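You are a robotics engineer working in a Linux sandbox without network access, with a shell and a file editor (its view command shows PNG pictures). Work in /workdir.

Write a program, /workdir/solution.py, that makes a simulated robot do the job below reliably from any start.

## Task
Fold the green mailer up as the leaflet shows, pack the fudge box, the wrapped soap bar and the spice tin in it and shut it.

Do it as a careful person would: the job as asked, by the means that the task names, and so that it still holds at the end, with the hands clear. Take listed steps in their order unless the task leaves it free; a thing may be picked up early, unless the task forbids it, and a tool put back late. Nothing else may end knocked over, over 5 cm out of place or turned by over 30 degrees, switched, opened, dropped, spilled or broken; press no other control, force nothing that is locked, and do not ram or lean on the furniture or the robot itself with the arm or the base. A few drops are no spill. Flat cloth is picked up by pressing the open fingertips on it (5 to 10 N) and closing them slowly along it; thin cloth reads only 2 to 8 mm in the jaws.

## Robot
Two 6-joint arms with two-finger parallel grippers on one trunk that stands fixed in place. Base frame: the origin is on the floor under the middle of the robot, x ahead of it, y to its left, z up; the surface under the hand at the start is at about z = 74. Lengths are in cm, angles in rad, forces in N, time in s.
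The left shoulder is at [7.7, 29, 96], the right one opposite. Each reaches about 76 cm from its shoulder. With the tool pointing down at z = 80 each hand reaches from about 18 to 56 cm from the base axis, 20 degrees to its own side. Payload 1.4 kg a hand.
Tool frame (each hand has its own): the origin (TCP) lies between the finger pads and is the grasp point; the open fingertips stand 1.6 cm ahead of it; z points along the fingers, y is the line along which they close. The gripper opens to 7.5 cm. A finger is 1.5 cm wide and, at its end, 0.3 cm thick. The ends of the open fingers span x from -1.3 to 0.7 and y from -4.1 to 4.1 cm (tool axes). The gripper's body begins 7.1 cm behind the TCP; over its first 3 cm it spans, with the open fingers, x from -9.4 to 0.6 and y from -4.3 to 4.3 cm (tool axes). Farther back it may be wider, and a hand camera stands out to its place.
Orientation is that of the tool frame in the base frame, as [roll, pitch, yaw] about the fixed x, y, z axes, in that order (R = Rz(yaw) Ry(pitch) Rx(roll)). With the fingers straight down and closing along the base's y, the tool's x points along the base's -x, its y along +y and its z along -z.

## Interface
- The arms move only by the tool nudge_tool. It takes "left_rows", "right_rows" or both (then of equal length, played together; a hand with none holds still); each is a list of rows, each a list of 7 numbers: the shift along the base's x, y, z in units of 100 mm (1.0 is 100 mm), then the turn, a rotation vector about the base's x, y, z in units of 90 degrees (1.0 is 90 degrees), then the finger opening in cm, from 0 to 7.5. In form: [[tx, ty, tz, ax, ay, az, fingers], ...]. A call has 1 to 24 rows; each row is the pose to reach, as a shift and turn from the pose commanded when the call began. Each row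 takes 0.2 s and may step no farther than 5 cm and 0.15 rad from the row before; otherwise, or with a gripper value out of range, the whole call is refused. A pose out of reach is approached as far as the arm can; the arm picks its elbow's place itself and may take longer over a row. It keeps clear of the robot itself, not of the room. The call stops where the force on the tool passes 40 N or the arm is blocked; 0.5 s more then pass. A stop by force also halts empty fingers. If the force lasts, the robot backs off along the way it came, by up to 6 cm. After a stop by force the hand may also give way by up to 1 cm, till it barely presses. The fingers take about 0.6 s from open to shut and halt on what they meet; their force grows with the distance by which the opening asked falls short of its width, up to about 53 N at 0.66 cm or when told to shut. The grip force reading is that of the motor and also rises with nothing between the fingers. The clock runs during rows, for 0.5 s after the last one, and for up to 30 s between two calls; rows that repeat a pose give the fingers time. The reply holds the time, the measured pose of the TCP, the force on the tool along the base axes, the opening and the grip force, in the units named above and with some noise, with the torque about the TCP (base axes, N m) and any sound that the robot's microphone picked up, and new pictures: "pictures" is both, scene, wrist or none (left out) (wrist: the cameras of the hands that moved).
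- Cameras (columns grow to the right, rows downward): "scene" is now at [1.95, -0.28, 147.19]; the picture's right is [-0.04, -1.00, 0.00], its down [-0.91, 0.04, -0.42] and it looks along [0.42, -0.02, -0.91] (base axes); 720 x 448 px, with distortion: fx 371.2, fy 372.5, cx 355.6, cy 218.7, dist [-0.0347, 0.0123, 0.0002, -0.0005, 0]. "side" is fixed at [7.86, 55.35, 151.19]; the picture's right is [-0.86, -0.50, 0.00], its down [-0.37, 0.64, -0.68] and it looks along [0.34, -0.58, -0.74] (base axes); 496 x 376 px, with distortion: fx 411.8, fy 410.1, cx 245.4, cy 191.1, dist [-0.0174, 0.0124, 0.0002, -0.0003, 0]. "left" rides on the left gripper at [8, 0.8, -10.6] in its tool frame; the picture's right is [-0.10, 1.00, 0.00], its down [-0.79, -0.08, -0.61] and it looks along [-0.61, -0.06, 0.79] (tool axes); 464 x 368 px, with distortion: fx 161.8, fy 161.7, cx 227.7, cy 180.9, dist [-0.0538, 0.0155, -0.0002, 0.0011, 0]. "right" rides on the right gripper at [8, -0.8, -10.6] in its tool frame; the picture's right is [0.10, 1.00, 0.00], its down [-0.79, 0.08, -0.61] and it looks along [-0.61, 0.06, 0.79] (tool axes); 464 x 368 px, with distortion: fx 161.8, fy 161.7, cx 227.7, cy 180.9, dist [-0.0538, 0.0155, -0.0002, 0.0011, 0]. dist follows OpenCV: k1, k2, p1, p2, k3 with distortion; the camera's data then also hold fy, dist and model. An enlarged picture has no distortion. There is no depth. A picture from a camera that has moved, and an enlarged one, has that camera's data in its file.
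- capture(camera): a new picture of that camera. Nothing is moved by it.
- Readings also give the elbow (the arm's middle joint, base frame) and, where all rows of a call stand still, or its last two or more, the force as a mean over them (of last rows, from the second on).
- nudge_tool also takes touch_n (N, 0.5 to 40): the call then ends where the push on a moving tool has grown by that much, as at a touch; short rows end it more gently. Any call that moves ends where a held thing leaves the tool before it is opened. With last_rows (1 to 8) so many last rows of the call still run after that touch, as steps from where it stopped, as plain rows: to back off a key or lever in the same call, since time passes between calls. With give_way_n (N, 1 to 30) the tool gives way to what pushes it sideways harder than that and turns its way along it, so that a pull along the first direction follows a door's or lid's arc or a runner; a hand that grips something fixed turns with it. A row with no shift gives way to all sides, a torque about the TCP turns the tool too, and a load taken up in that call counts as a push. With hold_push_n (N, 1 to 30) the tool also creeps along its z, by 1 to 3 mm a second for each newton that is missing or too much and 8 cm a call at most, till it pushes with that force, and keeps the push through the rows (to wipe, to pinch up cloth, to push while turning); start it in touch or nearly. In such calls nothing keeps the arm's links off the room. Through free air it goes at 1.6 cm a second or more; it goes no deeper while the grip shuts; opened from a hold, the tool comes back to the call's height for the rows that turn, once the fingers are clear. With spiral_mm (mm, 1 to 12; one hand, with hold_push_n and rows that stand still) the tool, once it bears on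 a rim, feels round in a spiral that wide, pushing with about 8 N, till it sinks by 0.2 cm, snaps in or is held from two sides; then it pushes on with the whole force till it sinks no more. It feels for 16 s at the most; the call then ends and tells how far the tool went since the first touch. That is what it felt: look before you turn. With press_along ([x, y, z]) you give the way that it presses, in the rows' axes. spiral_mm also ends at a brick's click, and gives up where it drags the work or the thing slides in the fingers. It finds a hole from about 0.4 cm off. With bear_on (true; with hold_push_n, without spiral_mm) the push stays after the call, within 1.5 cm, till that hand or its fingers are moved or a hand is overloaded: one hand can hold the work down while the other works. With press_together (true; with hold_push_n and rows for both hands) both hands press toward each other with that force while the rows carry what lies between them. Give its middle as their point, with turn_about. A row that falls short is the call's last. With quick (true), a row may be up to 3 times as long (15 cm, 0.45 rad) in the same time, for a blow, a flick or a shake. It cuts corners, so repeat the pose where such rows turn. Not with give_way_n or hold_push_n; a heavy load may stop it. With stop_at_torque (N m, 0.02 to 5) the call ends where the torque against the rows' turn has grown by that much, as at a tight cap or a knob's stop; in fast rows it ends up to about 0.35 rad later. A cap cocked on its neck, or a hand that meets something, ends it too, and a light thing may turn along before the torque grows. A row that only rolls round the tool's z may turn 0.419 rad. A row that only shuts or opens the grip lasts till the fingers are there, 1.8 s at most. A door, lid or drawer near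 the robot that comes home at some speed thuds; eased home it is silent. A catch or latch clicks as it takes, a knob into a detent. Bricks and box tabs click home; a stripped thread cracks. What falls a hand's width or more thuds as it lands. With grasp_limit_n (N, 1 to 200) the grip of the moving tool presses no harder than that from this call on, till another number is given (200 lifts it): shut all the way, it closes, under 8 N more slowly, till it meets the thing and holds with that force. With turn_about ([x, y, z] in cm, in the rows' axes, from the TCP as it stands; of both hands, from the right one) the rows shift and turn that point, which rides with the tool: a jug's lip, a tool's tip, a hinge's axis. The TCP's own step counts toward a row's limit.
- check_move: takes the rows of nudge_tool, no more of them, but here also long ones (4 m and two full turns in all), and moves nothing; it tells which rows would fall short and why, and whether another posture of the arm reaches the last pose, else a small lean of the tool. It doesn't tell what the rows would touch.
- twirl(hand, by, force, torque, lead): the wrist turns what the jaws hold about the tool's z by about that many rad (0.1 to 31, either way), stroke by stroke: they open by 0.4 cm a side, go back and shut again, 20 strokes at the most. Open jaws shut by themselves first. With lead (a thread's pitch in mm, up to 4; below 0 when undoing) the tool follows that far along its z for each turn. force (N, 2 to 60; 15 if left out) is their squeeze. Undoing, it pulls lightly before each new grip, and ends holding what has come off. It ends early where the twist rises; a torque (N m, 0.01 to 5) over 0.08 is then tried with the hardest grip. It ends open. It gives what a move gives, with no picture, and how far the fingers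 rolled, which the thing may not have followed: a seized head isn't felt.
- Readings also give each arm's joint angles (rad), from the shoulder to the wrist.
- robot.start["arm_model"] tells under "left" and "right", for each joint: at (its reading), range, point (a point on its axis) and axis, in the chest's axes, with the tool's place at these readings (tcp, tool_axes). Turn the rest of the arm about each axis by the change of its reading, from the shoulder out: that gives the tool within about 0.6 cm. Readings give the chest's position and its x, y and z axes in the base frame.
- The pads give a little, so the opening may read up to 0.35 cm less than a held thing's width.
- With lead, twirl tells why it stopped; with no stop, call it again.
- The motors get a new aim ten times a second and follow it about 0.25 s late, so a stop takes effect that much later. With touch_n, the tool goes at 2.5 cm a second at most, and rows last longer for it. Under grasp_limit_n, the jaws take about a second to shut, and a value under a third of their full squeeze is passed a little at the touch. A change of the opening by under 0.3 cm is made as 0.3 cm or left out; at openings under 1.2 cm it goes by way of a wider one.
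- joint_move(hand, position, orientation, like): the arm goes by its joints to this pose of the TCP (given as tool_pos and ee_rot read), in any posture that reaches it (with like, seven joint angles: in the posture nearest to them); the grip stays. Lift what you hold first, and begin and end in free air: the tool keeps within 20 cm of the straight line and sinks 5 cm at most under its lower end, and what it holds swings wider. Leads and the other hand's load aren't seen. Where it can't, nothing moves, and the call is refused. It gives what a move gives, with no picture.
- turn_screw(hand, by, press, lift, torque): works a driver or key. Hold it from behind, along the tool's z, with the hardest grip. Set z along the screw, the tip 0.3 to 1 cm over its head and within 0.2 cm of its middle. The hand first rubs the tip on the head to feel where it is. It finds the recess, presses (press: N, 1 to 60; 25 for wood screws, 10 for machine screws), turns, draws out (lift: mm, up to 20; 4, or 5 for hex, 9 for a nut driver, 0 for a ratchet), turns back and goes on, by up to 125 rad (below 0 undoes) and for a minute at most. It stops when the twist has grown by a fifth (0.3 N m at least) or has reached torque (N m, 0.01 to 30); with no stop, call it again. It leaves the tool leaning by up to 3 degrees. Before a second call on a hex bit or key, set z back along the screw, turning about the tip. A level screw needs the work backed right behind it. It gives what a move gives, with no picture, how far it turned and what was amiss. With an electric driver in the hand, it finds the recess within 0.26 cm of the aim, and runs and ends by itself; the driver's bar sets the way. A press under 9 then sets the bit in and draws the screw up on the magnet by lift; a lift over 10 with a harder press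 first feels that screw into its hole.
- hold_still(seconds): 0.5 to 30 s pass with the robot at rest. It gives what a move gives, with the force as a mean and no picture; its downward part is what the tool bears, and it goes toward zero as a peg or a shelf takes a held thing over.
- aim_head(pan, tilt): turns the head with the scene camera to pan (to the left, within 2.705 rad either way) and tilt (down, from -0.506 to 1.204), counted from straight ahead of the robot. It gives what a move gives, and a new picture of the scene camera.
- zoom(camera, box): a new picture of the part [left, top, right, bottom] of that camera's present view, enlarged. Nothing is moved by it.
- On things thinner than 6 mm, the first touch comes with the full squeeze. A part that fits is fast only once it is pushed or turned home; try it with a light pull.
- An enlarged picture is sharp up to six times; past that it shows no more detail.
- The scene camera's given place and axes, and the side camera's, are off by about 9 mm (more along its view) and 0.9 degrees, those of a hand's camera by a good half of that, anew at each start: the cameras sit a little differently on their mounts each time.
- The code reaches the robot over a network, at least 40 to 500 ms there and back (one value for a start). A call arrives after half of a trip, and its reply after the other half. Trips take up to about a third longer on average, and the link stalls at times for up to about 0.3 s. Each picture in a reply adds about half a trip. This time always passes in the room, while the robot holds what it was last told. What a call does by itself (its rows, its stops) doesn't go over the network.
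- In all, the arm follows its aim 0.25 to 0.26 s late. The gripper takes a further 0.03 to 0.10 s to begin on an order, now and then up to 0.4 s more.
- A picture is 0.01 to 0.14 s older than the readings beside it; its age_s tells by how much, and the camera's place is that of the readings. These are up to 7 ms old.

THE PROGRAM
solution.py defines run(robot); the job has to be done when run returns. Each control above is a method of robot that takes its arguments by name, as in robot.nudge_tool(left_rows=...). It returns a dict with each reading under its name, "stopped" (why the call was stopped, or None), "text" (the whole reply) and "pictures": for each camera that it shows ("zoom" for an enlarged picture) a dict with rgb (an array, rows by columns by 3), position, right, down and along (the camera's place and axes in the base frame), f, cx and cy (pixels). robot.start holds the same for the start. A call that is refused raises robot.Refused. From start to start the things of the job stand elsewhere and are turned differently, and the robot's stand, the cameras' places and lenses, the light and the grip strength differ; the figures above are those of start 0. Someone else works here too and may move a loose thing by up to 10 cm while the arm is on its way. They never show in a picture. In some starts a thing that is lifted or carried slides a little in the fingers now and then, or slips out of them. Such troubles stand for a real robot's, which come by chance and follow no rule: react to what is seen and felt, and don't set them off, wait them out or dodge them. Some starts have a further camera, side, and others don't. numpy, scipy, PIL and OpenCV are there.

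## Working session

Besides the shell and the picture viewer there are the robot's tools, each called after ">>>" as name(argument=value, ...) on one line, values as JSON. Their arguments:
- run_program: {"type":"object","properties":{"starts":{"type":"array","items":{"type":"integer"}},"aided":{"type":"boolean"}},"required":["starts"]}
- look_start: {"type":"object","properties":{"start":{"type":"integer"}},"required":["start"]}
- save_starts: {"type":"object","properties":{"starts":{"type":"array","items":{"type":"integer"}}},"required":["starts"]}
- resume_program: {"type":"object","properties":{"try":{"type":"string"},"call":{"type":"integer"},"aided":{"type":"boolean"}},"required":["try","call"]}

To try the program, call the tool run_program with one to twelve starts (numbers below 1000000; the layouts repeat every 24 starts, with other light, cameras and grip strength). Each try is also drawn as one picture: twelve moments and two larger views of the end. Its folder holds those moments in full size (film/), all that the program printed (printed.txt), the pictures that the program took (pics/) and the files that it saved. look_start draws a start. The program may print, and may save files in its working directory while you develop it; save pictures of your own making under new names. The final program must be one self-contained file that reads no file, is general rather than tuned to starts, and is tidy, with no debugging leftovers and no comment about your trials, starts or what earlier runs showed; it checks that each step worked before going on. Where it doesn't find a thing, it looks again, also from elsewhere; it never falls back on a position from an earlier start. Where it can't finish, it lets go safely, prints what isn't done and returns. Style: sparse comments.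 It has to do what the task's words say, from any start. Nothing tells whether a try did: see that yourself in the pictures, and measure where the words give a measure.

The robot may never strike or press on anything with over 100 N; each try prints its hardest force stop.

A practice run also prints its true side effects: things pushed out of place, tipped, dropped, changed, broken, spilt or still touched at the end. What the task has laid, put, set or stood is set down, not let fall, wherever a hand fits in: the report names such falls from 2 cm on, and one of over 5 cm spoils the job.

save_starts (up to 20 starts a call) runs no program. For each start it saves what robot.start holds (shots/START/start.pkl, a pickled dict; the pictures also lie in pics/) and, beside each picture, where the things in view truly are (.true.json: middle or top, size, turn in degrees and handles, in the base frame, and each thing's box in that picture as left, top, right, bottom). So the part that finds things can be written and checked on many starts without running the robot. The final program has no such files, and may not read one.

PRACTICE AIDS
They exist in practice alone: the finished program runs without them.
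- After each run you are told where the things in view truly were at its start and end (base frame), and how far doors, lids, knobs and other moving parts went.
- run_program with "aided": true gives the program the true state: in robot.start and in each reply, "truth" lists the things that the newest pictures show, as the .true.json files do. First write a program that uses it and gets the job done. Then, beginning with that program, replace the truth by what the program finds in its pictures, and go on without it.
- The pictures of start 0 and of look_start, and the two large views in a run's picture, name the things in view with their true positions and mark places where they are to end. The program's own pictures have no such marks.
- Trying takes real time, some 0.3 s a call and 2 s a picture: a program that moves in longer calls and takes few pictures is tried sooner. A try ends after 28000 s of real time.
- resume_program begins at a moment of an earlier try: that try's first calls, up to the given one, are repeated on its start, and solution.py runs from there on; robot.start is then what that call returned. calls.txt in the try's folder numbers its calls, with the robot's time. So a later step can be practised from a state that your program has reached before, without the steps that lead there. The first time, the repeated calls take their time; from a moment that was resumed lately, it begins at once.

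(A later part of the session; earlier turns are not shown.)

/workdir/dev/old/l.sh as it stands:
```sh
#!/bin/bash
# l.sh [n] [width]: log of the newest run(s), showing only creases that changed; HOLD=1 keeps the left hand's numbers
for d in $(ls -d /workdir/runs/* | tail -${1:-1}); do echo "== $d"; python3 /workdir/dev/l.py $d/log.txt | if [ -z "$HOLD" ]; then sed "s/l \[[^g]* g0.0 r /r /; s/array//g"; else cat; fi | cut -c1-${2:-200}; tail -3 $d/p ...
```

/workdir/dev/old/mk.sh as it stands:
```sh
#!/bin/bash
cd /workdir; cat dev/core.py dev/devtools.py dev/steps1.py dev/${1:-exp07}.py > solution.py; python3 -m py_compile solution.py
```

```bash
cd /workdir && sed -n 1,400p src/f_job.py
```

```text
# ---------------------------------------------------------------- the job

# Room that the mailer and the fingers need on the table, as half widths and spans of v.
LID_FLAT = [(14.8, -11.8, 22.5), (8.5, 20, 28.3)]
ROOM_FLAT, ROOM_CREASED = LID_FLAT + [(22.9, -5.4, 5.4), (25.3, -2, 4)], LID_FLAT + [(20, -5.4, 5.4)]
ROOM_RAISED = [(20, -5.4, 5.4), (14.8, -13, 13), (8.5, 12, 19)]
ROOM_WALLED, ROOM_BOX = [(23, -6, 6), (15.5, -8, 10)], [(15, -12, 10)]


class Hands:
    """Moves that all steps share."""

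    def __init__(self, robot):
        self.body = Body(robot)
        self.eyes = Eyes(self.body)
        self.m, self.edge, self.clutter, self.goods, self.holding = None, None, np.zeros((0, 3)), [], {}
        self.unpacked = ["block", "block", "tin"]

    def things(self):
        return np.concatenate([self.clutter] + [good.surface() for good in self.goods])

    def room(self, h):
        other = self.body.arm[OTHER[h]]
        return Room(np.r_[self.things(), self.m.surface()], other.kin.spheres(other.q, other.width))

    def awkwardness(self, h, goals):
        """For each goal, how far it is out of reach and how near it brings the arm to things."""
        kin, room, costs = self.body.arm[h].kin, self.room(h), []
        for goal in goals:
            q, miss = kin.reach(goal)
            centres, radii = kin.spheres(q, goal.grip)
            costs.append(30 * miss + (np.maximum(2.5 + radii - room.clearance(centres), 0) ** 2).sum() + abs(q[5]))
        return costs

    def go(self, goals, load=0, **options):
        ways = {h: self.room(h).route(self.body.arm[h], goal, load) for h, goal in goals.items()}
        self.body.move(ways, 3.5, **options)

    def one(self, h, goals, speed, rest=0, **options):
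        self.body.move({h: goals}, speed, rest, **options)

    def both(self, pose, ways, speed, rest=0):
        """Both hands through the poses with these arguments."""
        self.body.move({h: [pose(h, *args) for args in ways] for h in HANDS}, speed, rest)

    def approach(self, goals, distance):
        self.go({h: goal.backed(distance) for h, goal in goals.items()})
        self.body.move({h: [goal] for h, goal in goals.items()}, 2.5)

    def park(self, *hands):
        away = [h for h in hands if norm(self.body.arm[h].here.p - parked(h).p) > 4]
        if away:
            self.go({h: parked(h) for h in away})
        for h in hands:
            if self.body.arm[h].adrift:
                self.body.anchor(h)

    def hold(self, h, tip, z, x, press):
        """Holds the mailer down with shut fingers, and sees where it lies then."""
        goal = self.m.goal(h, vec(*tip, CARD), z, x, 0)
        self.approach({h: goal.backed(2)}, 8)
        self.holding[h] = goal.pushing(-press * Z)
        self.one(h, [goal, self.holding[h]], 1, 1)
        self.look({"base": 0})

    def release(self):
        for h in list(self.holding):
            goal = self.holding.pop(h)
            self.one(h, [goal.slack(), goal.backed(10)], 2)

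    def let_go(self):
        """After a stop: opens the fingers a little and draws the hands back the way they point, a holding one last."""
        order, self.holding = sorted(HANDS, key=lambda h: h in self.holding), {}
        for h in order:
            arm = self.body.arm[h]
            arm.contact = TIP
            if norm(arm.here.p - parked(h).p) > 4:
                loose = arm.here.opened(min(7.5, arm.width + 2))
                for goal in (loose, loose.backed(8), loose.raised(9), loose.shifted(6 * (Z - Y * SIDE[h]))):
                    with suppress(Stopped):
                        self.one(h, [goal], 1.5, 2, grasp_limit_n=200)
                        if goal is not loose and arm.point()[2] > TABLE + 7:
                            break

    def withdraw(self):
        for _ in range(3):
            self.let_go()
            with suppress(Stopped):
                return self.park(*HANDS)
        raise Stuck("a hand is caught")

    def look(self, expected=None, before=None):
        """Sees where the mailer lies and how it is folded: as expected, as it was before, or otherwise."""
        m, expected = self.m, expected or {}
        self.m = self.eyes.mailer([m.folded(expected)] + ([before.at(m.x, m.y, m.turn)] if before else []), expected)
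        if self.m.latched and lid_tilt(self.m) > 35 and not self.unpacked:
            self.go({"right": beside_box(self.m, "right")})
            self.m = lid_from_side(self.eyes.wrist("right"), self.m)
            self.park("right")

    def recentred(self):
        """Sees where the mailer has been dragged to while hands are on it."""
        m = self.m
        found, support = follow(self.eyes.close_up(m.surface(), 5), [m], ())
        if support > 0.55:
            self.m = m.at(found.x, found.y, found.turn)
        return self.m

    def sweep(self, h, pose, start, legs, speed=1.2):
        """Folds a panel leg by leg, pushing harder where the hand lags, while the other hand holds against it."""
        gain, hold = 1, self.holding[OTHER[h]]
        for leg in ([start], *legs):
            folds = [fold for fold in leg if fold >= start]
            if folds:
                goals = [pose(fold, gain) for fold in folds]
                self.body.move({h: goals, OTHER[h]: [hold.pushing(-0.6 * goal.force * (X + Y)) for goal in goals]}, speed)
                push = pose(folds[-1], 1).force - pose(folds[-1], 0).force
                if norm(push) > 1:
                    gain = np.clip(self.body.arm[h].exerted @ push / (push @ push), 0.8, 1.8)
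        self.one(OTHER[h], [hold], 1)

    def crowding(self, places, needs):
        """For each place, by how much other things intrude on the room that is needed there."""
        x, y, turn = places.T[..., None]
        things = np.unique(np.round(self.things()[:, :2]), axis=0)
        (c, s), dx, dy = cos_sin(turn), things[:, 0] - x, things[:, 1] - y
        u, v = np.abs(dx * s - dy * c), dx * c + dy * s
        gaps = [np.maximum(u - half, np.maximum(low - v, v - high)).min(1, initial=9) for half, low, high in needs]
        return np.maximum(1.5 - np.array(gaps), 0).sum(0)

    def best_place(self, needs, nearest, farthest, turns=(0,)):
        xs = np.arange(nearest + 0.5, farthest + 3.1, 0.5)
        places = np.stack(np.meshgrid(xs, np.arange(-5, 5.1), turns), -1).reshape(-1, 3)
        x, y, turn = places.T
        wanted = np.clip(self.m.x, nearest + 1, max(nearest + 1, farthest - 1))
        costs = 4 * self.crowding(places, needs) + np.maximum(x - farthest, 0) + 0.3 * np.abs(y) + 0.2 * np.abs(turn)
        return self.m.at(*places[np.argmin(costs + 0.05 * np.abs(x - wanted))])

    def bring(self, needs, nearest, farthest, turns=(0,)):
        """Slides the mailer to where it lies square, between these distances and clear of other things."""
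        for slack in (0, 0.5, 1, 1.5):
            m, to = self.m, self.best_place(needs, nearest, farthest, turns)
            here, there = self.crowding(np.array([m.state[:3], to.state[:3]]), needs)
            if (nearest - 0.5 - slack / 2 < m.x < max(farthest, to.x) + 1 + slack and here < there + 0.8 + slack
                    and abs(m.y) < max(abs(to.y), 2) + 2 + slack and abs(m.turn) < max(abs(to.turn) + 4, 8) + 3 * slack):
                return
            self.slide_box(to) if self.m.latched else self.slide_blank(to)
            self.m = to
            self.park(*HANDS)
            self.look()
            if needs is ROOM_FLAT:
                self.find_goods()
        if abs(self.m.turn) > 25 or not nearest - 5 < self.m.x < farthest + 7:
            raise Stuck("the mailer can't be slid within reach")

    def slide_blank(self, to):
        m = self.m
        walled = m["back"] > 30
        if walled:
            middle, across = vec(0, -2.3 if m["back"] > 62 else -0.8, CARD), 7.8 * X
        else:
            middle = vec(0, np.clip(38 - m.x, -2, 9 if m["back"] < 5 else 1), CARD)
            across = rot(Z, -(m.turn + to.turn) / 2) @ X * 8.5
        spots = {h: middle + across * SIDE[h] for h in HANDS}

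        def on(h, place, z=0, force=TCP):
            R = (place if walled else to).goal(h, TCP, slant(10, 10), FRONT).R
            return Goal(place.point(spots[h] + z * Z) - R @ TIP, R, 0, force)

        self.approach({h: on(h, m).backed(2) for h in HANDS}, 7)
        self.both(on, [(m,), (m, 0, -5 * Z)], 1.5, 1)
        change = to.state[:3] - m.state[:3]
        count = int(max(norm(change[:2]), abs(change[2]) / 5) / 2.5) + 2
        for share in [*(np.arange(count) + 1) / count, 1, 1]:
            place = m.at(*m.state[:3] + change * vec(min(1, 1.5 * share), min(1, 1.5 * share), share))
            pull = {h: np.clip(arm.exerted, -6, 6) * (X + Y) for h, arm in self.body.arm.items()}
            self.body.move({h: [on(h, place, 0, pull[h] - 5 * Z)] for h in HANDS}, 1.5)
            if share == 1 and max(norm(arm.shortfall[:2]) for arm in self.body.arm.values()) < 0.7:
                break
        ends = {h: on(h, to).shifted(-arm.shortfall) for h, arm in self.body.arm.items()}
        self.body.move({h: [end.pushing(-5 * Z), end, end.backed(9)] for h, end in ends.items()}, 2)

    def slide_box(self, to):
        m, h = self.m, "left" if self.m.y + to.y > 0 else "right"
        self.approach({h: astride_front(m, h, 4.5)}, 7)
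        self.one(h, [astride_front(m, h, grip) for grip in (2, 0)], 1, 3)
        self.one(h, [astride_front(to, h, 0)], 1, 1)
        self.body.settle(h)
        self.body.fingers({h: 3})
        self.one(h, [astride_front(to, h, 3).backed(7)], 2)

    def find_goods(self):
        view = self.eyes.survey()
        free = (GRID[..., 0] > self.edge + 1) & (GRID[..., 0] < 66) & (np.abs(GRID[..., 1]) < 56)
        free &= cv2.dilate(silhouette(view, self.m), np.ones((5, 5))) == 0
        free &= Room(self.clutter).clearance(np.dstack([GRID, np.full(free.shape, TABLE + 5)])) > 1
        self.goods = self.eyes.goods(self.unpacked, GRID[::2, ::2][free[::2, ::2]])


class Job(Hands):
    def achieve(self, what, done, step, *args, expected=None, tries=4):
        """Repeats a step, and looks after each try, till it is seen to be done."""
        for _ in range(tries):
            before = self.m
            if done(before):
                return
            try:
                step(*args)
                self.park(*(h for h in HANDS if h not in self.holding))
                self.release()
                self.park(*HANDS)
            except Stopped as why:
                print(f"{step.__name__} was stopped: {why}")
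                self.withdraw()
            self.look(expected, before)
        if not done(self.m):
            raise Stuck(what)

    def run(self):
        self.size_up()
        self.fold_tray()
        self.pack_goods()
        self.shut_lid()

    def size_up(self):
        self.body.move({h: [parked(h)] for h in HANDS}, 3.5)
        self.park(*HANDS)
        for _ in range(3):
            blank = self.m = self.gauge(self.find_blank())
            self.park(*HANDS)
            view = self.eyes.survey()
            self.look()
            if norm((self.m.state - blank.state)[:3] * (1, 1, 0.3)) < 0.8:
                break
        self.edge = min(table_edge(view, self.m), self.m.x - 13)
        self.clutter = clutter(view, self.m)
        self.find_goods()

    def find_blank(self):
        for pan, tilt in ((0, 1.12), (0, 0.95), (0.3, 1.1), (-0.3, 1.1)):
            view = self.eyes.survey(pan, tilt)
            score, blank = locate(view, Mailer([40, 0, 0]), range(-180, 180, 6))
            if score > 0.5:
                return locate(view, blank, range(-4, 5))[1]
        raise Stuck("the mailer wasn't found")

    def gauge(self, blank):
        blank = self.eyes.gauge_head(blank)
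        place, sights = blank.at(np.clip(blank.x + 3, 36.5, 41), np.clip(blank.y, -4, 4)), {h: [] for h in HANDS}
        for sight in SIGHTS:
            self.both(lambda h: place.goal(h, *sight, 0), [()], 4, 1)
            for h in HANDS:
                sights[h] += self.eyes.sight(h, blank)
        return self.eyes.gauge_arms(blank, sights)

    # ------------------------------------------------------------ the tray

    def fold_tray(self):
        self.achieve("the inner walls aren't raised", lambda m: min(m.roll(h) for h in HANDS) > 22,
                     self.raise_inner_walls, expected={f"{h} {part}": 20 for h in HANDS for part in ("top", "inner")})
        self.achieve("the long creases aren't started", lambda m: m["front"] > 5 and m["back"] > 9,
                     self.start_creases, expected={"front": 12, "back": 14, "base": 14})
        self.achieve("the back wall isn't raised", lambda m: m["back"] > 36, self.raise_back, expected={"back": 50, "base": 0})
        self.achieve("the front wall isn't up", lambda m: m["front"] > 74, self.fold_front,
                     expected={"front": 84, **{h + " front ear": -35 for h in HANDS}})
        self.achieve("the back wall isn't up", lambda m: m["back"] > 74, self.fold_back, expected={"back": 82})
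        for h in ("right", "left"):
            ears = [f"{h} {wall} ear" for wall in ("back", "front")]
            self.achieve(f"the {h} ears aren't in", lambda m: min(m[ear] for ear in ears) > 66,
                         self.fold_ears, h, expected=dict.fromkeys(ears, 82))
        for h in ("left", "right"):
            self.achieve(f"the {h} outer wall isn't up", lambda m: m[h + " outer"] > 28, self.lift_side, h, expected={h + " outer": 43})
        for h in sorted(HANDS, key=lambda h: self.m[h + " wing"] - SIDE[h]):
            parts = [f"{h} {part}" for part in SIDE_PARTS] + ["front", "back"]
            self.achieve(f"the {h} wing is in the way", lambda m: m[h + " wing"] < 6 or not self.m.latched,
                         self.push_wing_back, h, expected={h + " wing": -4})
            self.achieve(f"the {h} inner wall isn't rolled in", lambda m: h in m.latched,
                         self.roll_side, h, expected=dict.fromkeys(parts, 89))

    def raise_inner_walls(self):
        """Squeezes the blank between its ends and leads the ends upward, so that the inner walls fold."""
        self.bring(ROOM_FLAT, max(30, self.edge + 8), 44, (-10, -5, 0, 5, 10))
        m = self.m
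        start = {h: m.roll(h) if m.roll(h) > 9 else 0 for h in HANDS}
        u, z = dict.fromkeys(HANDS, 22.5), {h: -0.7 if start[h] else 0 for h in HANDS}

        def edge(h, fold, gap, push, lift):
            return at_side_edge(m, h, max(fold, start[h]), u[h] + gap, z[h], push, lift * (fold >= start[h]))

        def tips(axis):
            return {h: m.local(arm.point(finger(7.5, -SIDE[h])), h)[axis] for h, arm in self.body.arm.items() if not start[h]}

        self.go({h: edge(h, 0, 1.6, 0, 0).raised(4) for h in HANDS})
        self.both(edge, [(0, 1.6, 0, 0), (0, 1.6, 0, -6)], 1, 1)
        z.update(tips(2))
        if max(z.values()) > 1:
            raise Stopped("a finger came down on something")
        self.both(edge, [(0, 1.6, 0, -1), (0, 0, 2, -1.5), (0, 0, 6, -2), (0, 0, 11, -4)], 1)
        u.update(tips(0))
        self.both(edge, [(fold, 0, push, min(1.2, fold / 10)) for fold, push in
                         ((8, 11), (18, 11), (30, 10), (42, 9), (55, 8), (70, 7), (85, 6))] + [(85, 0, 0, 0)], 1.5)
        self.both(lambda h, tip, tilt: m.goal(h, tip, lean(tilt), FRONT, 7.5, at=finger(7.5, -1)),
                  [((17.5, 0, 8), 5), ((23, 0, 8), 20)], 1.5)

    def start_creases(self):
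        """Holds the blank by its inner walls and bends its front wall and then its back wall against the table."""
        m, edge = self.m, self.edge
        end = self.best_place(ROOM_CREASED, max(31.5, edge + 4.5), max(33.5, edge + 6.5))

        def held(h, x, pitch, lift, slope, front, grip=0, depth=4.2):
            goal = round_inner_wall(end.at(x, end.y).pitched(pitch, lift), h, depth, grip, slope, front)
            return goal.pushing(-Y * SIDE[h] * ramp(pitch, [-40, -10], [6, 0]))

        self.go({h: round_inner_wall(m, h, -2, 7.5, 50, -12) for h in HANDS})
        self.both(lambda h, *args: round_inner_wall(m, h, *args), [(4.2, 7.5, 58, -12)], 2)
        self.both(lambda h, *args: round_inner_wall(m, h, *args), [(4.2, grip, 58, -12) for grip in (7.5, 4, 0)], 0.7, 2)
        if min(arm.width for arm in self.body.arm.values()) < 0.08:
            raise Stopped("an inner wall isn't in the fingers")
        first, nose, tail = max(31, edge + 13), max(41, edge + 16), max(30, edge + 8)
        self.both(held, [(ramp(pitch, [0, 58], [first, nose]), -pitch, ramp(pitch, [0, 25, 58], [0.3, -1.3, -1]), 50, -12)
                         for pitch in (0, 12, 25, 42, 58)] + [((nose + tail) / 2, -30, 1, 50, -12), (tail, 0, 0, 42, -12)], 1.5)
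        self.body.fingers(dict.fromkeys(HANDS, 3), 2)
        front = ramp(tail, [31, 37], [12, 24])
        self.both(held, [(tail, 0, 0, 42, front, 3)], 1.5)
        self.body.fingers(dict.fromkeys(HANDS, 0), 2)
        self.both(held, [(tail - pitch / 25, pitch, ramp(pitch, [0, 25], [0, -0.8]), 65, front) for pitch in (0, 15, 33, 52)]
                  + [(tail, 25, 1, 60, front), (end.x + 0.8, 0, 0.3, 42, front)], 1.5)
        self.m = end
        self.body.fingers(dict.fromkeys(HANDS, 2.5), 2)
        self.both(held, [(end.x, 0, 0, 42, front, 3.5, 2), (end.x, 0, 0, 45, front, 4, -4)], 2)

    def fold_front(self):
        self.bring(ROOM_RAISED, max(36.5, self.edge + 15), max(39, self.edge + 17.5))
        self.hold("left", (4, 1.7), slant(18, 0), FRONT, 26)
        m, h = self.m, "right"

        def pressing(fold, force):
            return at_front_wall(m, h, fold, 0).pushing(m.R @ vec(0, 0.3, -1) * force)

        near = at_front_wall(m, h, m["front"], 0, 1.8).slack()
        self.go({h: near.raised(7)})
        self.one(h, [near.raised(1.5)], 2.5, 1)
        self.one(h, [near], 0.6)
        self.sweep(h, lambda *args: at_front_wall(m, h, *args), m["front"], ((27, 38), (50, 62), (72, 85), (100, 115), (130, 142)), 1)
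        self.one(h, [pressing(142, 10), pressing(148, 19), pressing(154, 25)], 1, 5)
        clear = at_front_wall(m, h, 80, 0, 1.5)
        self.one(h, [pressing(145, 8)] + [at_front_wall(m, h, fold, 0) for fold in (120, 100, 80)] + [clear, clear.raised(8)], 2)
        self.m = m.folded({"front": 82})

    def freer_hand(self):
        return min(HANDS, key=lambda h: self.awkwardness(h, [under_lid(self.m, h, 20, 0, 13, 16.5)])[0] + SIDE[h])

    def raise_back(self):
        self.bring(ROOM_CREASED, max(31.5, self.edge + 4.5), max(33.5, self.edge + 6.5))
        h = self.freer_hand()
        self.hold(OTHER[h], (5.5, -2.5), slant(5, 3), OUTWARD, 22)
        m, start = self.m, self.m["back"]

        def under(fold, gain=0):
            return under_lid(m, h, fold, gain, 13, ramp(fold, [20, 60], [9, 6.5]))

        beside, clear = under_lid(m, h, start, 0, 13, 16.5, 0.3), under_lid(m, h, 48, 0, 13, 18)
        self.go({h: beside.raised(5)})
        self.one(h, [beside, under(start)], 1.8)
        self.sweep(h, under, start, ((35, 50), (65, 80), (92, 102)))
        self.one(h, [under(85), under(65), under(48), clear, clear.raised(5)], 2.5)
        self.m = m.folded({"back": 50})

    def fold_back(self):
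        self.bring(ROOM_WALLED, max(33, self.edge + 5.5), max(35, self.edge + 7))
        h = self.freer_hand()
        self.hold(OTHER[h], (15.6, -1), slant(32, 0), FRONT, 22)
        m, start = self.m, self.m["back"] + 5

        def under(fold, gain=0):
            return under_lid(m, h, fold, gain, ramp(fold, [60, 80, 110, 135], [11, 13, 13, 9.5]), ramp(fold, [20, 70, 120], [10.5, 7, 3]))

        self.go({h: under_lid(m, h, start, 0, 11, 17, 1)})
        self.sweep(h, under, start, ((75, 90), (105, 120, 135)))
        self.one(h, [on_back_wall(m, h, *args) for args in ((138, 7, 2), (139, 4.6, 3))], 1, 1)
        self.one(h, [on_back_wall(m, h, *args) for args in ((145, 5, 18), (150, 5, 24))], 1, 6)
        self.one(h, [on_back_wall(m, h, 140, 4.8, 4), on_back_wall(m, h, 132, 8, 0), under(115), under(95), under(80),
                     under_lid(m, h, 80, 0, 11, 17)], 2)
        self.m = m.folded({"back": 82})

    def hold_inside(self, h):
        self.bring(ROOM_WALLED, max(37.5, self.edge + 11), max(40.5, self.edge + 13))
        self.hold(h, (6.5, 0.3), *tilted(0, 31), 20)

    def hold_side(self, h):
        self.go({h: astride_side(self.m, h, 9, 3.5)})
        self.one(h, [astride_side(self.m, h, 0.5, 3.5)], 1.5)
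        self.body.settle(h)
        self.one(h, [astride_side(self.m, h, *args) for args in ((0, 1.5), (0, 0, 5))], 1.5, 3)
        self.look()

    def leave_sides(self, *hands):
        self.body.fingers(dict.fromkeys(hands, 3))
        self.body.move({h: [astride_side(self.m, h, back, 3) for back in (0.7, 9)] for h in hands}, 1.5)
```

```bash
cd /workdir && sed -n 400,700p src/f_job.py
```

```text
    def fold_ears(self, h):
        self.hold_inside(OTHER[h])
        for wall in ("back", "front"):
            m, ear = self.m, f"{h} {wall} ear"
            if m[ear] < 70:
                self.approach({h: at_ear(m, h, wall, m[ear], 0, 1.5)}, 4 if wall == "back" else 7)
                self.sweep(h, lambda *args: at_ear(m, h, wall, *args), m[ear], ((20, 45, 70), (90, 115, 135), (150, 160)))
                back = [at_ear(m, h, wall, fold, 0) for fold in (150, 125, 100, 78)]
                self.one(h, back + [back[-1].backed(8)], 2)
                self.m = m.folded({ear: 82})
                self.park(h)
                self.look({ear: 82})

    def push_wing_back(self, h):
        self.hold_side(OTHER[h])
        m = self.m
        way = [m.goal(h, (12.8, v, 12.5), slant(25, 55), FRONT, 0, push * Y) for v, push in ((1, 0), (4.5, 0), (9, 3))]
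        self.approach({h: way[0]}, 3)
        self.one(h, way[1:] + way[:1], 1.5)
        self.park(h)
        self.leave_sides(OTHER[h])

    def lift_side(self, h):
        self.hold_inside(OTHER[h])
        m, start = self.m, max(self.m[h + " outer"], 0)
        slope = max(48, start + m.roll(h) + 4)

        def side(fold, least, *args):
            return lifting_side(m, h, max(fold, start), max(least, slope - 48 + min(least, 48)), *args)

        self.go({h: side(0, 44, 9, 5)})
        self.one(h, [side(0, 46, 5, 4.5), side(0, 48, 2.8, 1.5), side(0, 48, 2.8, 0)], 1.5, 3)
        self.one(h, [side(*args, 2.8, 0, 2) for args in ((10, 50), (30, 60), (50, 70), (70, 82), (92, 92))], 1.5)
        self.one(h, [side(70, 82, 2.8, 0), side(50, 75, 2.8, 0), side(50, 75, 2.8, 4), side(50, 75, 8, 4.5)], 2)
        self.m = m.folded({h + " outer": 43})

    def roll_side(self, h):
        other, first = OTHER[h], not self.m.latched
        self.hold_inside(other) if first else self.hold_side(other)
        m = self.m
        raising = ((20.5, 4, 55, 4.5), (13.6, 4, 55, 4.5, 1.5), (12, 4.6, 42, 4.5, 1.5, 1), (10.6, 4.6, 28, 4.5, 1.5, 2))
        rolling = ((10.3, 3.8, 10, 4.5, 1, 4), (10.1, 3, 3, 3.8, 0, 4), (10.1, 2.4, 0, 2.5, 0, 3), (10.2, 2.4, 0, 1.5, 0, 2))
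        self.go({h: rolling_side(m, h, 23, 7, 45, 4.5)})
        self.one(h, [rolling_side(m, h, *raising[0])], 2.5)
        self.one(h, [rolling_side(m, h, *args) for args in raising[1:] + ((10.5, 4.6, 25, 4.5, 0.5, 2),)], 1)
        self.m = m.folded({h + " outer": 88, h + " top": 15, h + " inner": 80})
        if first:
            self.release()
            self.stand_wall(other, "front")
            self.free_wall(other, "front")
            self.stand_wall(other, "back")
            self.m = self.m.folded({"front": 88, "back": 91})
        else:
            self.body.settle(other)
        m = self.recentred()
        for args in rolling:
            self.one(h, [rolling_side(m, h, *args)], 1, 1)
        self.m = m.folded({h + " outer": 90, h + " top": 60, h + " inner": 115})
        if first:
            self.free_wall(other, "back")
            self.park(other)
        if self.seat(h):
            return self.leave_sides(*([h] if first else HANDS))
        if first:
            self.hold(other, (6.5, 0.3), *tilted(0, 31), 20)
        self.one(h, [rolling_side(m, h, *args[:4]) for args in (raising + rolling)[::-1]] + [rolling_side(m, h, 25, 7, 45, 4.5)], 1.5)
        self.m = m.folded({h + " top": 35, h + " inner": 70})
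        self.park(h)
        self.release() if first else self.leave_sides(other)

    def stand_wall(self, h, wall):
        """Stands a long wall upright by its ear, so that the other ears lie low enough for the inner wall to pass."""
        m, fold = self.m, np.clip(self.m[wall], 55, 88)
        self.approach({h: round_ear(m, h, wall, fold, 4, u=9.9).backed(2)}, 6)
        self.one(h, [round_ear(m, h, wall, fold, 4, u=9.9)], 1.5)
        self.one(h, [round_ear(m, h, wall, fold, grip) for grip in (2, 0)], 1, 4, grasp_limit_n=15)
        self.one(h, [round_ear(m, h, wall, (fold + 92) / 2, 0, 6), round_ear(m, h, wall, 92, 0, 11 if wall == "front" else 16)], 1, 2)

    def free_wall(self, h, wall):
        loose = round_ear(self.m, h, wall, 90, 3)
        self.one(h, [loose.opened(0), loose], 1, 2, grasp_limit_n=200)
        self.one(h, [loose.backed(8)], 2)

    def seat(self, h):
        """Leans the hand inward, which sets the tabs over their slots, and presses the ridge down with the palm."""
        arm, heard = self.body.arm[h], ""
        arm.contact, arm.grip = PALM, 1.5
        for inward in (12, 14, 11, 15):
            self.one(h, [on_ridge(self.m, h, 7.2, 0)], 1, 2, grasp_limit_n=16)
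            m = self.recentred()
            self.one(h, [on_ridge(m, h, 7.1, 0, inward)], 1, 2)
            self.body.settle(h)
            for press, less in ((8, 0), (15, 0), (21, 1), (25, 4)):
                self.one(h, [on_ridge(m, h, 6.5, press, inward - less)], 1, 4)
                heard += self.body.heard
            self.one(h, [on_ridge(m, h, 6.6, 8, 3), on_ridge(m, h, 7.2, 0)], 1, grasp_limit_n=200)
            if "click" in heard:
                break
        arm.contact = TIP
        return "click" in heard

    # ------------------------------------------------------------ the goods

    def pack_goods(self):
        for kind, u in zip(list(self.unpacked), (5.4, -5.4, 0)):
            before = filling(self.eyes.near, self.m)
            self.achieve("not all goods are packed", lambda m: filling(self.eyes.near, m) > before + 9, self.pack, kind, u, tries=6)
            self.unpacked.remove(kind)

    def pack(self, kind, u):
        self.bring(ROOM_BOX, max(38, self.edge + 11), max(42, self.edge + 13))
        self.find_goods()
        found = [good for good in self.goods if good.kind == kind]
        if not found:
            return
        good = min(found, key=lambda good: good.centre[0] - 40 * min(good.support, 0.5))
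        h, m, width = "left" if good.centre[1] > 0 else "right", self.m, 2 * good.half[1]
        arm, taking = self.body.arm[h], self.pick(h, good)
        if kind == "tin":
            axes = m.R @ rot(X, 10) @ frame(Z, OUTWARD * SIDE[h])
        else:
            axes = m.R @ rot(Y, -12 * np.sign(u)) @ frame(Z, FRONT)
        centre = m.point(vec(u, 0.35, 0.85)) + axes[:, 2] * HEIGHT / 2
        laying = round_good(kind, centre, axes, 0)
        above = laying.shifted(8.5 * axes[:, 2] + m.R @ FRONT * (0 if kind == "tin" else 0.8))
        try:
            self.one(h, [taking.raised(5)], 2, carrying=True)
            self.go({h: above}, 4.2, carrying=True)
            self.body.settle(h)
            view = self.eyes.wrist(h)
            slide = slide_in_hand(view, Good(kind, good.half, arm.point((centre - laying.p) @ laying.R), axes))
            if not -2.4 < slide < 1.7:
                raise Stopped("the good is held by its end")
            shift = axes[:, 0] * np.clip(-0.8 * slide, -0.7, 1.7)
            laying, above = laying.shifted(shift), above.shifted(shift)
            self.one(h, [above, laying], 1.2, carrying=True)
            if arm.shortfall[2] < -3:
                raise Stopped("the good came down on a wall")
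        except Stopped:
            if arm.width > width - 1 and "left the tool" not in self.body.heard:
                self.put_back(h, taking)
            raise
        self.body.settle(h)
        self.body.fingers({h: width + 0.7}, grasp_limit_n=200)
        self.one(h, [above.opened(width + 0.7)], 1.5)

    def pick(self, h, good):
        self.goods.remove(good)
        arm, turns = self.body.arm[h], range(0, 360, 30 if good.kind == "tin" else 180)
        ways = [round_good(good.kind, good.centre, rot(Z, turn) @ good.axes, 7.5) for turn in turns]
        taking = ways[np.argmin(self.awkwardness(h, ways))]
        self.go({h: taking.raised(7)}, grasp_limit_n=20)
        self.one(h, [taking], 2)
        self.body.settle(h)
        if arm.shortfall[2] < -0.8:
            raise Stopped("a finger came down on something")
        self.body.fingers({h: 0}, 6)
        if abs(arm.width - 2 * good.half[1] + 0.1) > 0.45:
            raise Stopped("the good isn't gripped right")
        return taking.opened(0)

    def put_back(self, h, taking):
        self.one(h, [self.body.arm[h].here.raised(max(0.5, TABLE + 12 - self.body.arm[h].here.p[2]))], 1.5, carrying=True)
        self.go({h: taking.raised(5)}, 4.2, carrying=True)
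        self.one(h, [taking], 1.2, carrying=True)

    # ------------------------------------------------------------ the lid

    def shut_lid(self):
        self.goods, wings = [], [h + " wing" for h in HANDS]

        def shut(m):
            return lid_tilt(m) > 84 and min(m[wing] for wing in wings) > 60

        for _ in range(5):
            if lid_tilt(self.m) < 60 and (self.m["flap"] < 50 or min(self.m[wing] for wing in wings) < 55):
                self.achieve("the lid isn't open", lambda m: lid_tilt(m) < 16, self.open_lid, expected={"lid": 0})
                for h in HANDS:
                    self.achieve(f"the {h} wing isn't bent", lambda m: m[h + " wing"] > 55, self.bend_wing, h, expected={h + " wing": 66})
                self.achieve("the flap isn't bent", lambda m: m["flap"] > 54, self.bend_flap, "right", expected={"flap": 66})
            with suppress(Stuck):
                return self.achieve("", shut, self.tuck_lid if lid_tilt(self.m) < 60 else self.press_lid, "right",
                                    expected={"lid": 90, "flap": 88, **dict.fromkeys(wings, 90)}, tries=1)
        raise Stuck("the lid isn't shut")

    def square_up(self):
        if lid_tilt(self.m) < 20:
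            self.bring(ROOM_BOX, max(38.5, self.edge + 11), max(43, self.edge + 13))
        return self.m

    def bend_wing(self, hand):
        """Grips the wing and turns it far in, while the other hand holds the mailer by the other wing."""
        m = self.square_up()
        start = {h: m[h + " wing"] for h in HANDS}

        def wing(h, fold, grip, r=4):
            if h == hand:
                return round_wing(m, h, max(fold, start[h]), 51, grip, r)
            return round_wing(m, h, min(start[h], max(start[h] - 22, 175 - fold)), 70, grip, r)

        self.go({h: wing(h, -20, 6, 9) for h in HANDS})
        self.both(wing, [(-20, 6)], 2.5)
        self.both(wing, [(-20, 2), (-20, 0)], 1, 4)
        self.both(wing, [(fold, 0) for fold in (20, 45, 70, 95, 115, 132)], 1.5, 2)
        self.both(wing, [(fold, 0) for fold in (105, 85, 70)], 1.5)
        self.body.fingers(dict.fromkeys(HANDS, 3))
        self.both(wing, [(68, 3, 10)], 2.5)
        self.m = m.folded({hand + " wing": 66})

    def bend_flap(self, h):
        """Grips the flap and turns it level while the box rocks back; then the rear finger alone pushes it on."""
        m = self.square_up()
        lid, start = lid_tilt(m), lid_tilt(m) + m["flap"]

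        def round_flap(fold, grip, s=2.9, more=0, press=0):
            lean_back = ramp(fold, [start, max(start + 8, 60)], [lid, -25])
            return at_flap(m, h, lean_back, fold, max(fold, 12) + more, grip, s, press * vec(0, 0.25, -1), TIP)

        def behind_flap(lean_back, fold, tilt, grip, s, press=0):
            return at_flap(m, h, lean_back, fold, tilt, grip, s, -press * Z, finger(grip, -1))

        self.go({h: round_flap(start + 8, 7.5, 8, 8)})
        self.one(h, [round_flap(start + 4, 7.5, more=4)], 2.5)
        self.one(h, [round_flap(start, grip) for grip in (2, 0)], 1, 3)
        self.one(h, [round_flap(fold, 0, press=4.5) for fold in (10, 25, 40, 55, 70, 82) if fold > start or fold > 80], 1.5)
        for args in ((-24, 82, 75, 2, 2.9, 6), (-24, 90, 58, 5, 2.9, 6), (-24, 101, 45, 7, 2.9, 6.5), (-24, 112, 45, 7, 2.9, 7)):
            self.one(h, [behind_flap(*args)], 1.2, 1)
        for args in ((-18, 98, 45, 7, 3), (-10, 76, 45, 7, 3.2), (-5, 58, 45, 7, 5), (-5, 50, 45, 7, 8)):
            self.one(h, [behind_flap(*args)], 1.5)
        self.m = m.folded({"flap": 66})

    def swing_lid(self, to):
        """Sweeps both wings in between loosely held jaws and leads the lid to that tilt."""
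        m = self.square_up()
        start = lid_tilt(m)

        def lid(h, *args):
            return round_lid(m, h, *args)

        ahead = ramp(start, [30, 45], [3, 2.3])
        self.go({h: lid(h, start, 18, ahead, 4.5, 8.5) for h in HANDS})
        self.both(lid, [(start, 14, ahead, 4.5)], 2.5)
        self.body.settle(*HANDS)
        self.both(lid, [(start, *args) for args in ((11.5, ahead, 4.5), (8.6, ahead, 4.4), (7, ahead - 0.4, 3.6), (6.1, 1.95, 2.1))], 1, 1)
        self.both(lid, [(fold, 6.1, 1.95, 2.1, 6.8, max(0, to / 47 * fold / 30)) for fold in np.linspace(start, to, 5)[1:]], 1.5, 2)
        self.m = m.folded({"lid": to, **{h + " wing": 88 for h in HANDS}})

    def leave_wings(self, *hands):
        ways = (6.6, 2.4, 3.6), (11, 2.3, 3.6), (18, 2.2, 3.6, 8)
        self.body.move({h: [round_lid(self.m, h, max(0, self.m["lid"] - 1), *args) for args in ways] for h in hands}, 1.3)

    def open_lid(self):
        self.swing_lid(-22)
        self.m = self.m.folded({"lid": 0})
        self.leave_wings(*HANDS)

    def tuck_lid(self, h):
        """Pinches the flap under over the lid's corner and lowers it behind the front wall."""
        self.swing_lid(47)
        self.leave_wings(h)
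        m, arm = self.m, self.body.arm[h]
        bending = [over_corner(m, h, 46, *args) for args in (
            (min(m["flap"], 70), 4, 5, 4, 0, 10), (85, 4.1, 5, 1.5, 1, 5), (104, 4.2, 5, 0.7, 1.5), (118, 4.2, 5, 0, 1.5))]
        self.approach({h: bending[0]}, 4)
        self.one(h, bending[1:], 1, 1)
        self.leave_wings(OTHER[h])
        for args in ((50, 126, 4.1, 5, 0, 2), (60, 126, 3.9, 5.5, 0, 3), (71, 123, 3.6, 6, 0, 4)):
            self.one(h, [over_corner(m, h, *args)], 1, 1)
        if arm.shortfall[2] < -1.2:
            return self.one(h, bending[::-1] + [bending[0].backed(5)], 1.2)
        for args in ((78, 6.3, 6, 12, 4.9), (82, 6.5, 7, 3)):
            self.one(h, [on_lid(m, h, *args)], 1, 2)
        self.press_lid(h, False)

    def press_lid(self, h, from_afar=True):
        m = self.m
        if from_afar:
            self.approach({h: on_lid(m, h, lid_tilt(m), 7)}, 6)
        for args in ((88, 7, 8), (93, 7, 12, -3)):
            self.one(h, [on_lid(m, h, *args)], 1, 2)
        self.one(h, [on_lid(m, h, 90, 6.5), on_lid(m, h, 90, 6.5).raised(8)], 2)
        self.m = m.folded({"lid": 90, "flap": 88})


def run(robot):
    job = Job(robot)
    try:
        job.run()
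    except (Stuck, Stopped) as why:
        print(f"Not finished: {why}")
        job.let_go()
    else:
        print("The mailer is folded, packed and shut.")
```

```bash
cd /workdir && cat dev/harness.py dev/mk.sh dev/l.sh dev/ed.py
```

```text
# ================================================================ DEV HARNESS
import pickle, builtins, time, traceback, os
np.set_printoptions(precision=1, suppress=True, linewidth=200)
def log(*a):
    with open("log.txt", "a") as f: builtins.print(*a, file=f)
def print(*a): log("PRINT", *a); builtins.print(*[str(x)[:160] for x in a])
TRUE = {"front wall": "front", "back wall": "back", "lid": "lid"}
for _h in HANDS:
    TRUE.update({f"{_h} outer wall": f"{_h} outer", f"{_h} wall top": f"{_h} top", f"{_h} inner wall": f"{_h} inner",
                 f"{_h} front ear": f"{_h} front ear", f"{_h} back ear": f"{_h} back ear", f"{_h} lid wing": f"{_h} wing"})
GOODS = {"fudge box": "block", "wrapped soap bar": "block", "spice tin": "tin"}
def short(n): return "".join(w[0] for w in n.split()).upper() if " " in n else n
class Spy:
    def __init__(s, robot):
        s.robot = robot; s.start = robot.start; s.Refused = robot.Refused; s.things = {}; s.n = 0; s.t = 0; s.fresh = set(); s.shown = {}; s.job = None; s.G = None; s.pic = None
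        s.note(robot.start, "start")
    def note(s, r, name):
        s.t = r.get("t", s.t)
        for p in (r.get("pictures") or {}).values(): s.pic = p
        for l in r["text"].split("\n"):
            if not re.match(r"(t:|stops so far|left_|right_|chest|head pan|(left|right) joints allow|[0-9.]+ times|taken|$)", l): log(f"  >>[{s.n}]", l[:230])
        s.fresh = set()
        for t in r.get("truth") or []:
            n = t["name"].replace("green mailer ", ""); n = TRUE.get(n, "flap" if "flap" in n else n)
            s.things[n] = t; s.fresh.add(n)
    def derive(s):
        T, F = s.things, s.fresh
        if "green mailer" not in F: return
        c = vec(*T["green mailer"]["centre"]); a = rad(T["green mailer"]["yaw"]); u0 = vec(np.cos(a), np.sin(a), 0)
        vs = [vec(*T[f"{h} {n}"]["axis"]) * -SIDE[h] for h in HANDS for n in ("outer", "top", "inner") if f"{h} {n}" in F]
        us = [(vec(*T[f"{h} outer"]["pivot"]) - c) * SIDE[h] for h in HANDS if f"{h} outer" in F]
        u = unit(sum(us)) if us else u0
        if u0 @ u < 0: u0 = -u0
        if len(us) < 2: u = u0
        u = unit(u + u0)
        tilt = T["green mailer"]["tilt"]
        v = unit(sum(vs)) if vs else np.cross(Z, u) * np.cos(rad(tilt)) - Z * np.sin(rad(tilt)); v = unit(v - u * (u @ v)); w = np.cross(u, v)
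        rock = -np.degrees(np.arcsin(v[2])); o = c + v * 5.65 - np.cross(Z, u) * 5.65
        s.pose = vec(o[0], o[1], (np.degrees(np.arctan2(u[1], u[0])) + 180) % 180 - 90)
        def ang(part, sign):
            d = [vec(*T[f"{h} {part}"]["axis"]) * -SIDE[h] for h in HANDS if f"{h} {part}" in F]
            return np.degrees(np.arctan2(sign * sum(d) @ w, sum(d) @ v)) if d else None
        def put(n, val):
            if n not in F and val is not None: T[n] = dict(now=(val + 60) % 360 - 60); F.add(n)
        put("base", rock if abs(rock) > 1.5 else 0); put("front", ang("front ear", -1)); put("back", ang("back ear", 1))
        l = ang("wing", 1)
        if l is not None and "back" in T: put("lid", l - T["back"]["now"])
    def mapped(s, p, turn=0):
        if s.G is None: return vec(*p), turn
        a, b = s.G; q = b.point(a.local(vec(*p))); return q, turn + b.turn - a.turn
    def truth(s, m):
        s.derive()
        if not hasattr(s, "pose"): return m
        p, turn = s.mapped((*s.pose[:2], TABLE), s.pose[2])
        return m.folded({n: s.things[n]["now"] for n in NAMES if n in s.fresh}).at(p[0], p[1], turn)
    def changes(s):
        s.derive(); out = []
        if "green mailer" in s.fresh:
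            p, turn = s.mapped((*s.pose[:2], TABLE), s.pose[2]); p = vec(p[0], p[1], turn / 4)
            if norm(p - s.shown.get("box", 0)) > 0.35: s.shown["box"] = p; out.append(f"box({p[0]:.1f},{p[1]:.1f},{turn:.0f})")
        for n in NAMES:
            if n in s.fresh and abs(s.things[n]["now"] - s.shown.get(n, 0)) > 2.5: s.shown[n] = s.things[n]["now"]; out.append(f"{short(n)}={s.shown[n]:.0f}")
        if s.step in ("bend_flap", "tuck_lid") and "flap" in s.fresh and s.job.m:
            hinge = s.mapped(s.things["flap"]["pivot"])[0]; a = s.job.body.arm["right"]; m = s.job.m
            out.append(f"hinge{m.local(hinge)[1:]} rear{m.local(a.point(finger(a.width, -1)))[1:]} front{m.local(a.point(finger(a.width, 1)))[1:]}")
        for n in GOODS:
            if n in s.fresh and norm(vec(*s.things[n]["centre"]) - s.shown.get(n, 0)) > 0.6:
                s.shown[n] = vec(*s.things[n]["centre"]); out.append(f"{n.split()[-2]}{s.job.m.local(s.mapped(s.shown[n])[0]) if s.job and s.job.m else s.shown[n]}t{s.things[n]['tilt']}")
        return " ".join(out)
    def __getattr__(s, name):
        f = getattr(s.robot, name)
        def call(*a, **k):
            r = f(*a, **k); s.n += 1; s.note(r, name); return r
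        return call

_play = Body.play
def logged_play(b, rows, **k):
    try: _play(b, rows, **k)
    finally:
        s = b.robot; m = s.job.m
        if rows and m:
            out = []
            for h in rows:
                a = b.arm[h]
                if norm(a.here.p - parked(h).p) > 4: out.append(f"{h[0]}{m.local(a.point(), h)} d{(m.local(m.origin + a.shortfall, h))} g{a.width:.1f}")
            ch = s.changes()
            if out or ch: log(f" [{s.n}]", *out, "|", ch)
Body.play = logged_play

_mailer, _goods, _gauge, _wrist = Eyes.mailer, Eyes.goods, Eyes.gauge_arms, Eyes.wrist
STORE = []
def store(kind, view, pic, **k):
    if MOCK: return
    ok, png = cv2.imencode(".png", pic["rgb"])
    with open("views.pkl", "ab") as f: pickle.dump(dict(kind=kind, pic={**pic, "rgb": png}, pose=view.pose, **k), f)
_follow, _close_up = follow, Eyes.close_up
def follow(view, guesses, changed):
    s = SPY[0]
    if MOCK: return guesses[0], 1
    expected = guesses[0]; true = s.truth(expected) if s.things else None; fresh = [n for n in NAMES if n in s.fresh]
    store("mailer", view, s.pic, balls=s.job.eyes.balls(), n=s.n, expected=expected.state, guesses=[g.state for g in guesses], changed=list(changed), true=true and true.state, fresh=fresh, step=s.step, goods={n: (s.mapped(s.things[n]["centre"], s.things[n]["yaw"])) for n in GOODS if n in s.things})
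    m, sup = (true, 1) if USE_TRUTH else _follow(view, guesses, changed); err = []
    if true:
        e = m.state - true.state
        if norm(e[:2]) > 0.3 or abs(e[2]) > 1.2: err.append(f"pose{e[:3]}")
        err += [f"{short(n)}:{m[n]:.0f}/{true[n]:.0f}" for n in fresh if abs(m[n] - true[n]) > (3 if n in ("front", "back") else 7) and n[-3:] not in ("top", "ner")]
        err += [f"{h[0]}roll:{m.roll(h):.0f}/{true.roll(h):.0f}" for h in HANDS if abs(m.roll(h) - true.roll(h)) > 8 and h + " inner" in fresh]
    hide = [f"{h} {p}" for h in m.latched for p in SIDE_PARTS]
    log(f"LOOK[{s.n}] ({m.x:.1f},{m.y:.1f},{m.turn:.0f}) s{sup:.2f}", *m.latched, *[f"{short(n)}={m[n]:.0f}" for n in NAMES if abs(m[n]) > 4 and n not in hide], *(["ERR"] + err if err else [])); s.changes()
    return m, sup
SPY = [None]
def dev_mailer(e, guesses, changed):
    return guesses[0] if MOCK else _mailer(e, guesses, changed)
if MOCK: Eyes.close_up = lambda *a: None; Eyes.near = None
Eyes.mailer = dev_mailer
def true_goods(s, kind):
    return [Good(kind, HALF_SIZES[kind][-("soap" in n)], p, rot(Z, t)) for n, k in GOODS.items() if k == kind and n in s.things for p, t in [s.mapped(s.things[n]["centre"], s.things[n]["yaw"])]]
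def dev_goods(e, kinds, places):
    s = e.robot
    found = [] if MOCK else _goods(e, kinds, places); out = []
    for g in found:
        true = true_goods(s, g.kind); t = min(true, key=lambda t: norm(t.centre - g.centre)) if true else g
        out.append(f"{g.kind}{g.centre[:2]} s{g.support:.2f} e{norm(g.centre - t.centre):.1f},{(np.degrees(rotvec(g.axes @ t.axes.T)[2]) + 90) % 180 - 90 if g.kind != 'tin' else 0:.0f}")
    log("GOODS", len(kinds), *out)
    if MOCK: return [g for k in sorted(set(kinds)) for g in true_goods(s, k)[::-1][:kinds.count(k)]]
    return found
Eyes.goods = dev_goods
_slide, _filling = slide_in_hand, filling
def slide_in_hand(view, good):
    v = 0 if MOCK else _slide(view, good); log(f"   slide {v:.1f}"); return v
def filling(view, m):
    v = 30 * SPY[0].tried.count("14") + 30 * SPY[0].tried.count("15") + 30 * SPY[0].tried.count("16") if MOCK else _filling(view, m); log(f"   filling {v:.0f}"); return v
_side = lid_from_side
def lid_from_side(view, m):
    if MOCK: return m
    s = SPY[0]; new = _side(view, m); t = s.truth(m); log(f"SIDE lid {new['lid']:.0f}/{t['lid']:.0f} flap {new['flap']:.0f}/{t['flap']:.0f}")
    store("side", view, s.pic, balls=s.job.eyes.balls(), n=s.n, expected=m.state, true=t.state, changed=["lid", "flap"]); return new
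def dev_gauge(e, blank, sights):
    s = e.robot
    new = blank if MOCK else _gauge(e, blank, sights)
    if s.things:
        if not MOCK: e.close_up(new.surface(), 5)
        true = s.truth(new); s.G = (true, new)
        log("gauge", {h: len(v) for h, v in sights.items()}, "frame error", new.state[:3] - true.state[:3], "head", e.fix * vec(1, 1, 1, 57, 57, 57))
    for h, arm in e.body.arm.items():
        if not MOCK: log("  ", h, "residuals", np.round([norm(change_between(pose, nudged(arm.kin.pose(q), e.mount[h]))[:3] * 1) * 10 for q, pose, w in [(q, (p[0] + new.origin - blank.origin, p[1]), w) for q, p, w in sights[h]]], 1), "mm; offsets", np.degrees(arm.nominal.at - arm.kin.at))
    return new
Eyes.gauge_arms = dev_gauge
def dev_wrist(e, h):
    view = _wrist(e, h); s = e.robot
    if s.job.m: store("wrist", view, s.pic, balls=e.balls(), n=s.n, hand=h, step=s.step, tool=e.body.arm[h].kin.pose(e.body.arm[h].q), goods={n: (s.mapped(s.things[n]["centre"], s.things[n]["yaw"])) for n in GOODS if n in s.fresh})
    return view
Eyes.wrist = dev_wrist

class Done(Exception): pass
_achieve, _size_up = Job.achieve, Job.size_up
def save(job, k):
    s = job.body.robot; job.body.robot = job.eyes.robot = None
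    if not MOCK: pickle.dump(dict(job={**vars(job), "body": {**vars(job.body), "arm": {h: {**vars(a), "kin": vars(a.kin), "nominal": vars(a.nominal)} for h, a in job.body.arm.items()}}, "eyes": {k: v for k, v in vars(job.eyes).items() if k not in ("body", "wide", "near")}, "m": job.m.state, "goods": [vars(g) for g in job.goods]}, start={k: ({c: {**p, "rgb": None} for c, p in v.items()} if k == "pictures" else v) for k, v in s.start.items()}, n=s.n, things=s.things, G=s.G and [m.state for m in s.G], wide={**vars(job.eyes.wide), "image": None, "hidden": None}), open(f"ck{k}.pkl", "wb"))
    job.body.robot = job.eyes.robot = s
def dev_achieve(job, what, done, step, *args, **k):
    s = job.body.robot; s.k = getattr(s, "k", 0) + 1 if "k" in vars(s) else 1
    if RESUME and s.k < RESUME[1]: return
    if s.k > LAST: raise Done()
    def logged(*a):
        s.step = step.__name__; save(job, s.k) if not os.path.exists(f"ck{s.k}.pkl") else save(job, f"{s.k}_{s.n}")
        log(f"== {s.k} {step.__name__} {a} call {s.n} t {s.t:.0f}"); s.tried.append(f"{s.k}"); return step(*a)
    logged.__name__ = step.__name__
    return _achieve(job, what, done, logged, *args, **k)
Job.achieve = dev_achieve
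def dev_size_up(job):
    if not RESUME:
        _size_up(job); log("edge", job.edge, "clutter", len(job.clutter))
Job.size_up = dev_size_up
def bare(cls, d):
    o = object.__new__(cls); vars(o).update(d); return o
def run(robot):
    s = SPY[0] = Spy(robot); s.step = "size_up"; s.tried = []
    if RESUME:
        ck = pickle.load(open(f"/workdir/runs/{RESUME[0]}/ck{RESUME[2] if len(RESUME) > 2 else RESUME[1]}.pkl", "rb")); s.start, s.n = ck["start"], ck["n"]; s.things = ck["things"] | s.things; s.G = ck["G"] and [Mailer(g) for g in ck["G"]]
    job = s.job = Job(s)
    if RESUME:
        d = ck["job"]; vars(job).update({k: v for k, v in d.items() if k not in ("body", "eyes")}); job.m = Mailer(d["m"]); job.goods = [bare(Good, g) for g in d["goods"] if "half" in g]; job.unpacked = ["block", "block", "tin"]
        for h, a in d["body"]["arm"].items(): vars(job.body.arm[h]).update({"adrift": True, **a, "kin": bare(Kinematics, a["kin"]), "nominal": bare(Kinematics, a["nominal"])})
        vars(job.eyes).update({**d["eyes"], "robot": s, "wide": bare(View, ck["wide"])})
        job.eyes.near = job.eyes.close_up(job.m.surface(), 5)
        if RESUME[1] > 16: Job.pack_goods = lambda job: (setattr(s, "k", 16), job.unpacked.clear())
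    try: job.run(); print("FINISHED")
    except Done: print("until here")
    except (Stuck, Stopped) as why: print("NOT FINISHED", why); job.let_go()
    except Exception: log(traceback.format_exc()); print("CRASH", traceback.format_exc()[-150:])
    print("steps", " ".join(s.tried), f"t {s.t:.0f}")
#!/bin/bash
# mk.sh "python settings": builds the dev solution.py;  mk.sh final: builds the clean one
cd /workdir
if [ "$1" = final ]; then cat src/*.py > solution.py; else
( cat src/*.py; echo "MOCK, USE_TRUTH, GOODS_TRUTH, SPY_ZOOMS, RESUME, LAST = False, False, False, True, None, 99"; echo "$1"; cat dev/harness.py $2 ) > solution.py; fi
python3 -m py_compile solution.py
#!/bin/bash
# l.sh [run] : compact log
r=${1:-$(ls /workdir/runs | tail -1)}
sed -E 's/ (fudge|soap|spice)\[[^]]*\]t[0-9]+//g; s/; the commanded pose.*//; s/stopped in row [0-9]+ //; s/\[ +/[/g; s/  +/ /g' /workdir/runs/$r/log.txt | cut -c1-190
def sub(path, old, new, count=1):
    path = "/workdir/" + path; s = open(path).read(); assert old in s, old; open(path, "w").write(s.replace(old, new, count))
def between(path, a, b, new):
    path = "/workdir/" + path; s = open(path).read(); i = s.index(a); j = s.index(b, i) if b else len(s); open(path, "w").write(s[:i] + new + s[j:])
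```

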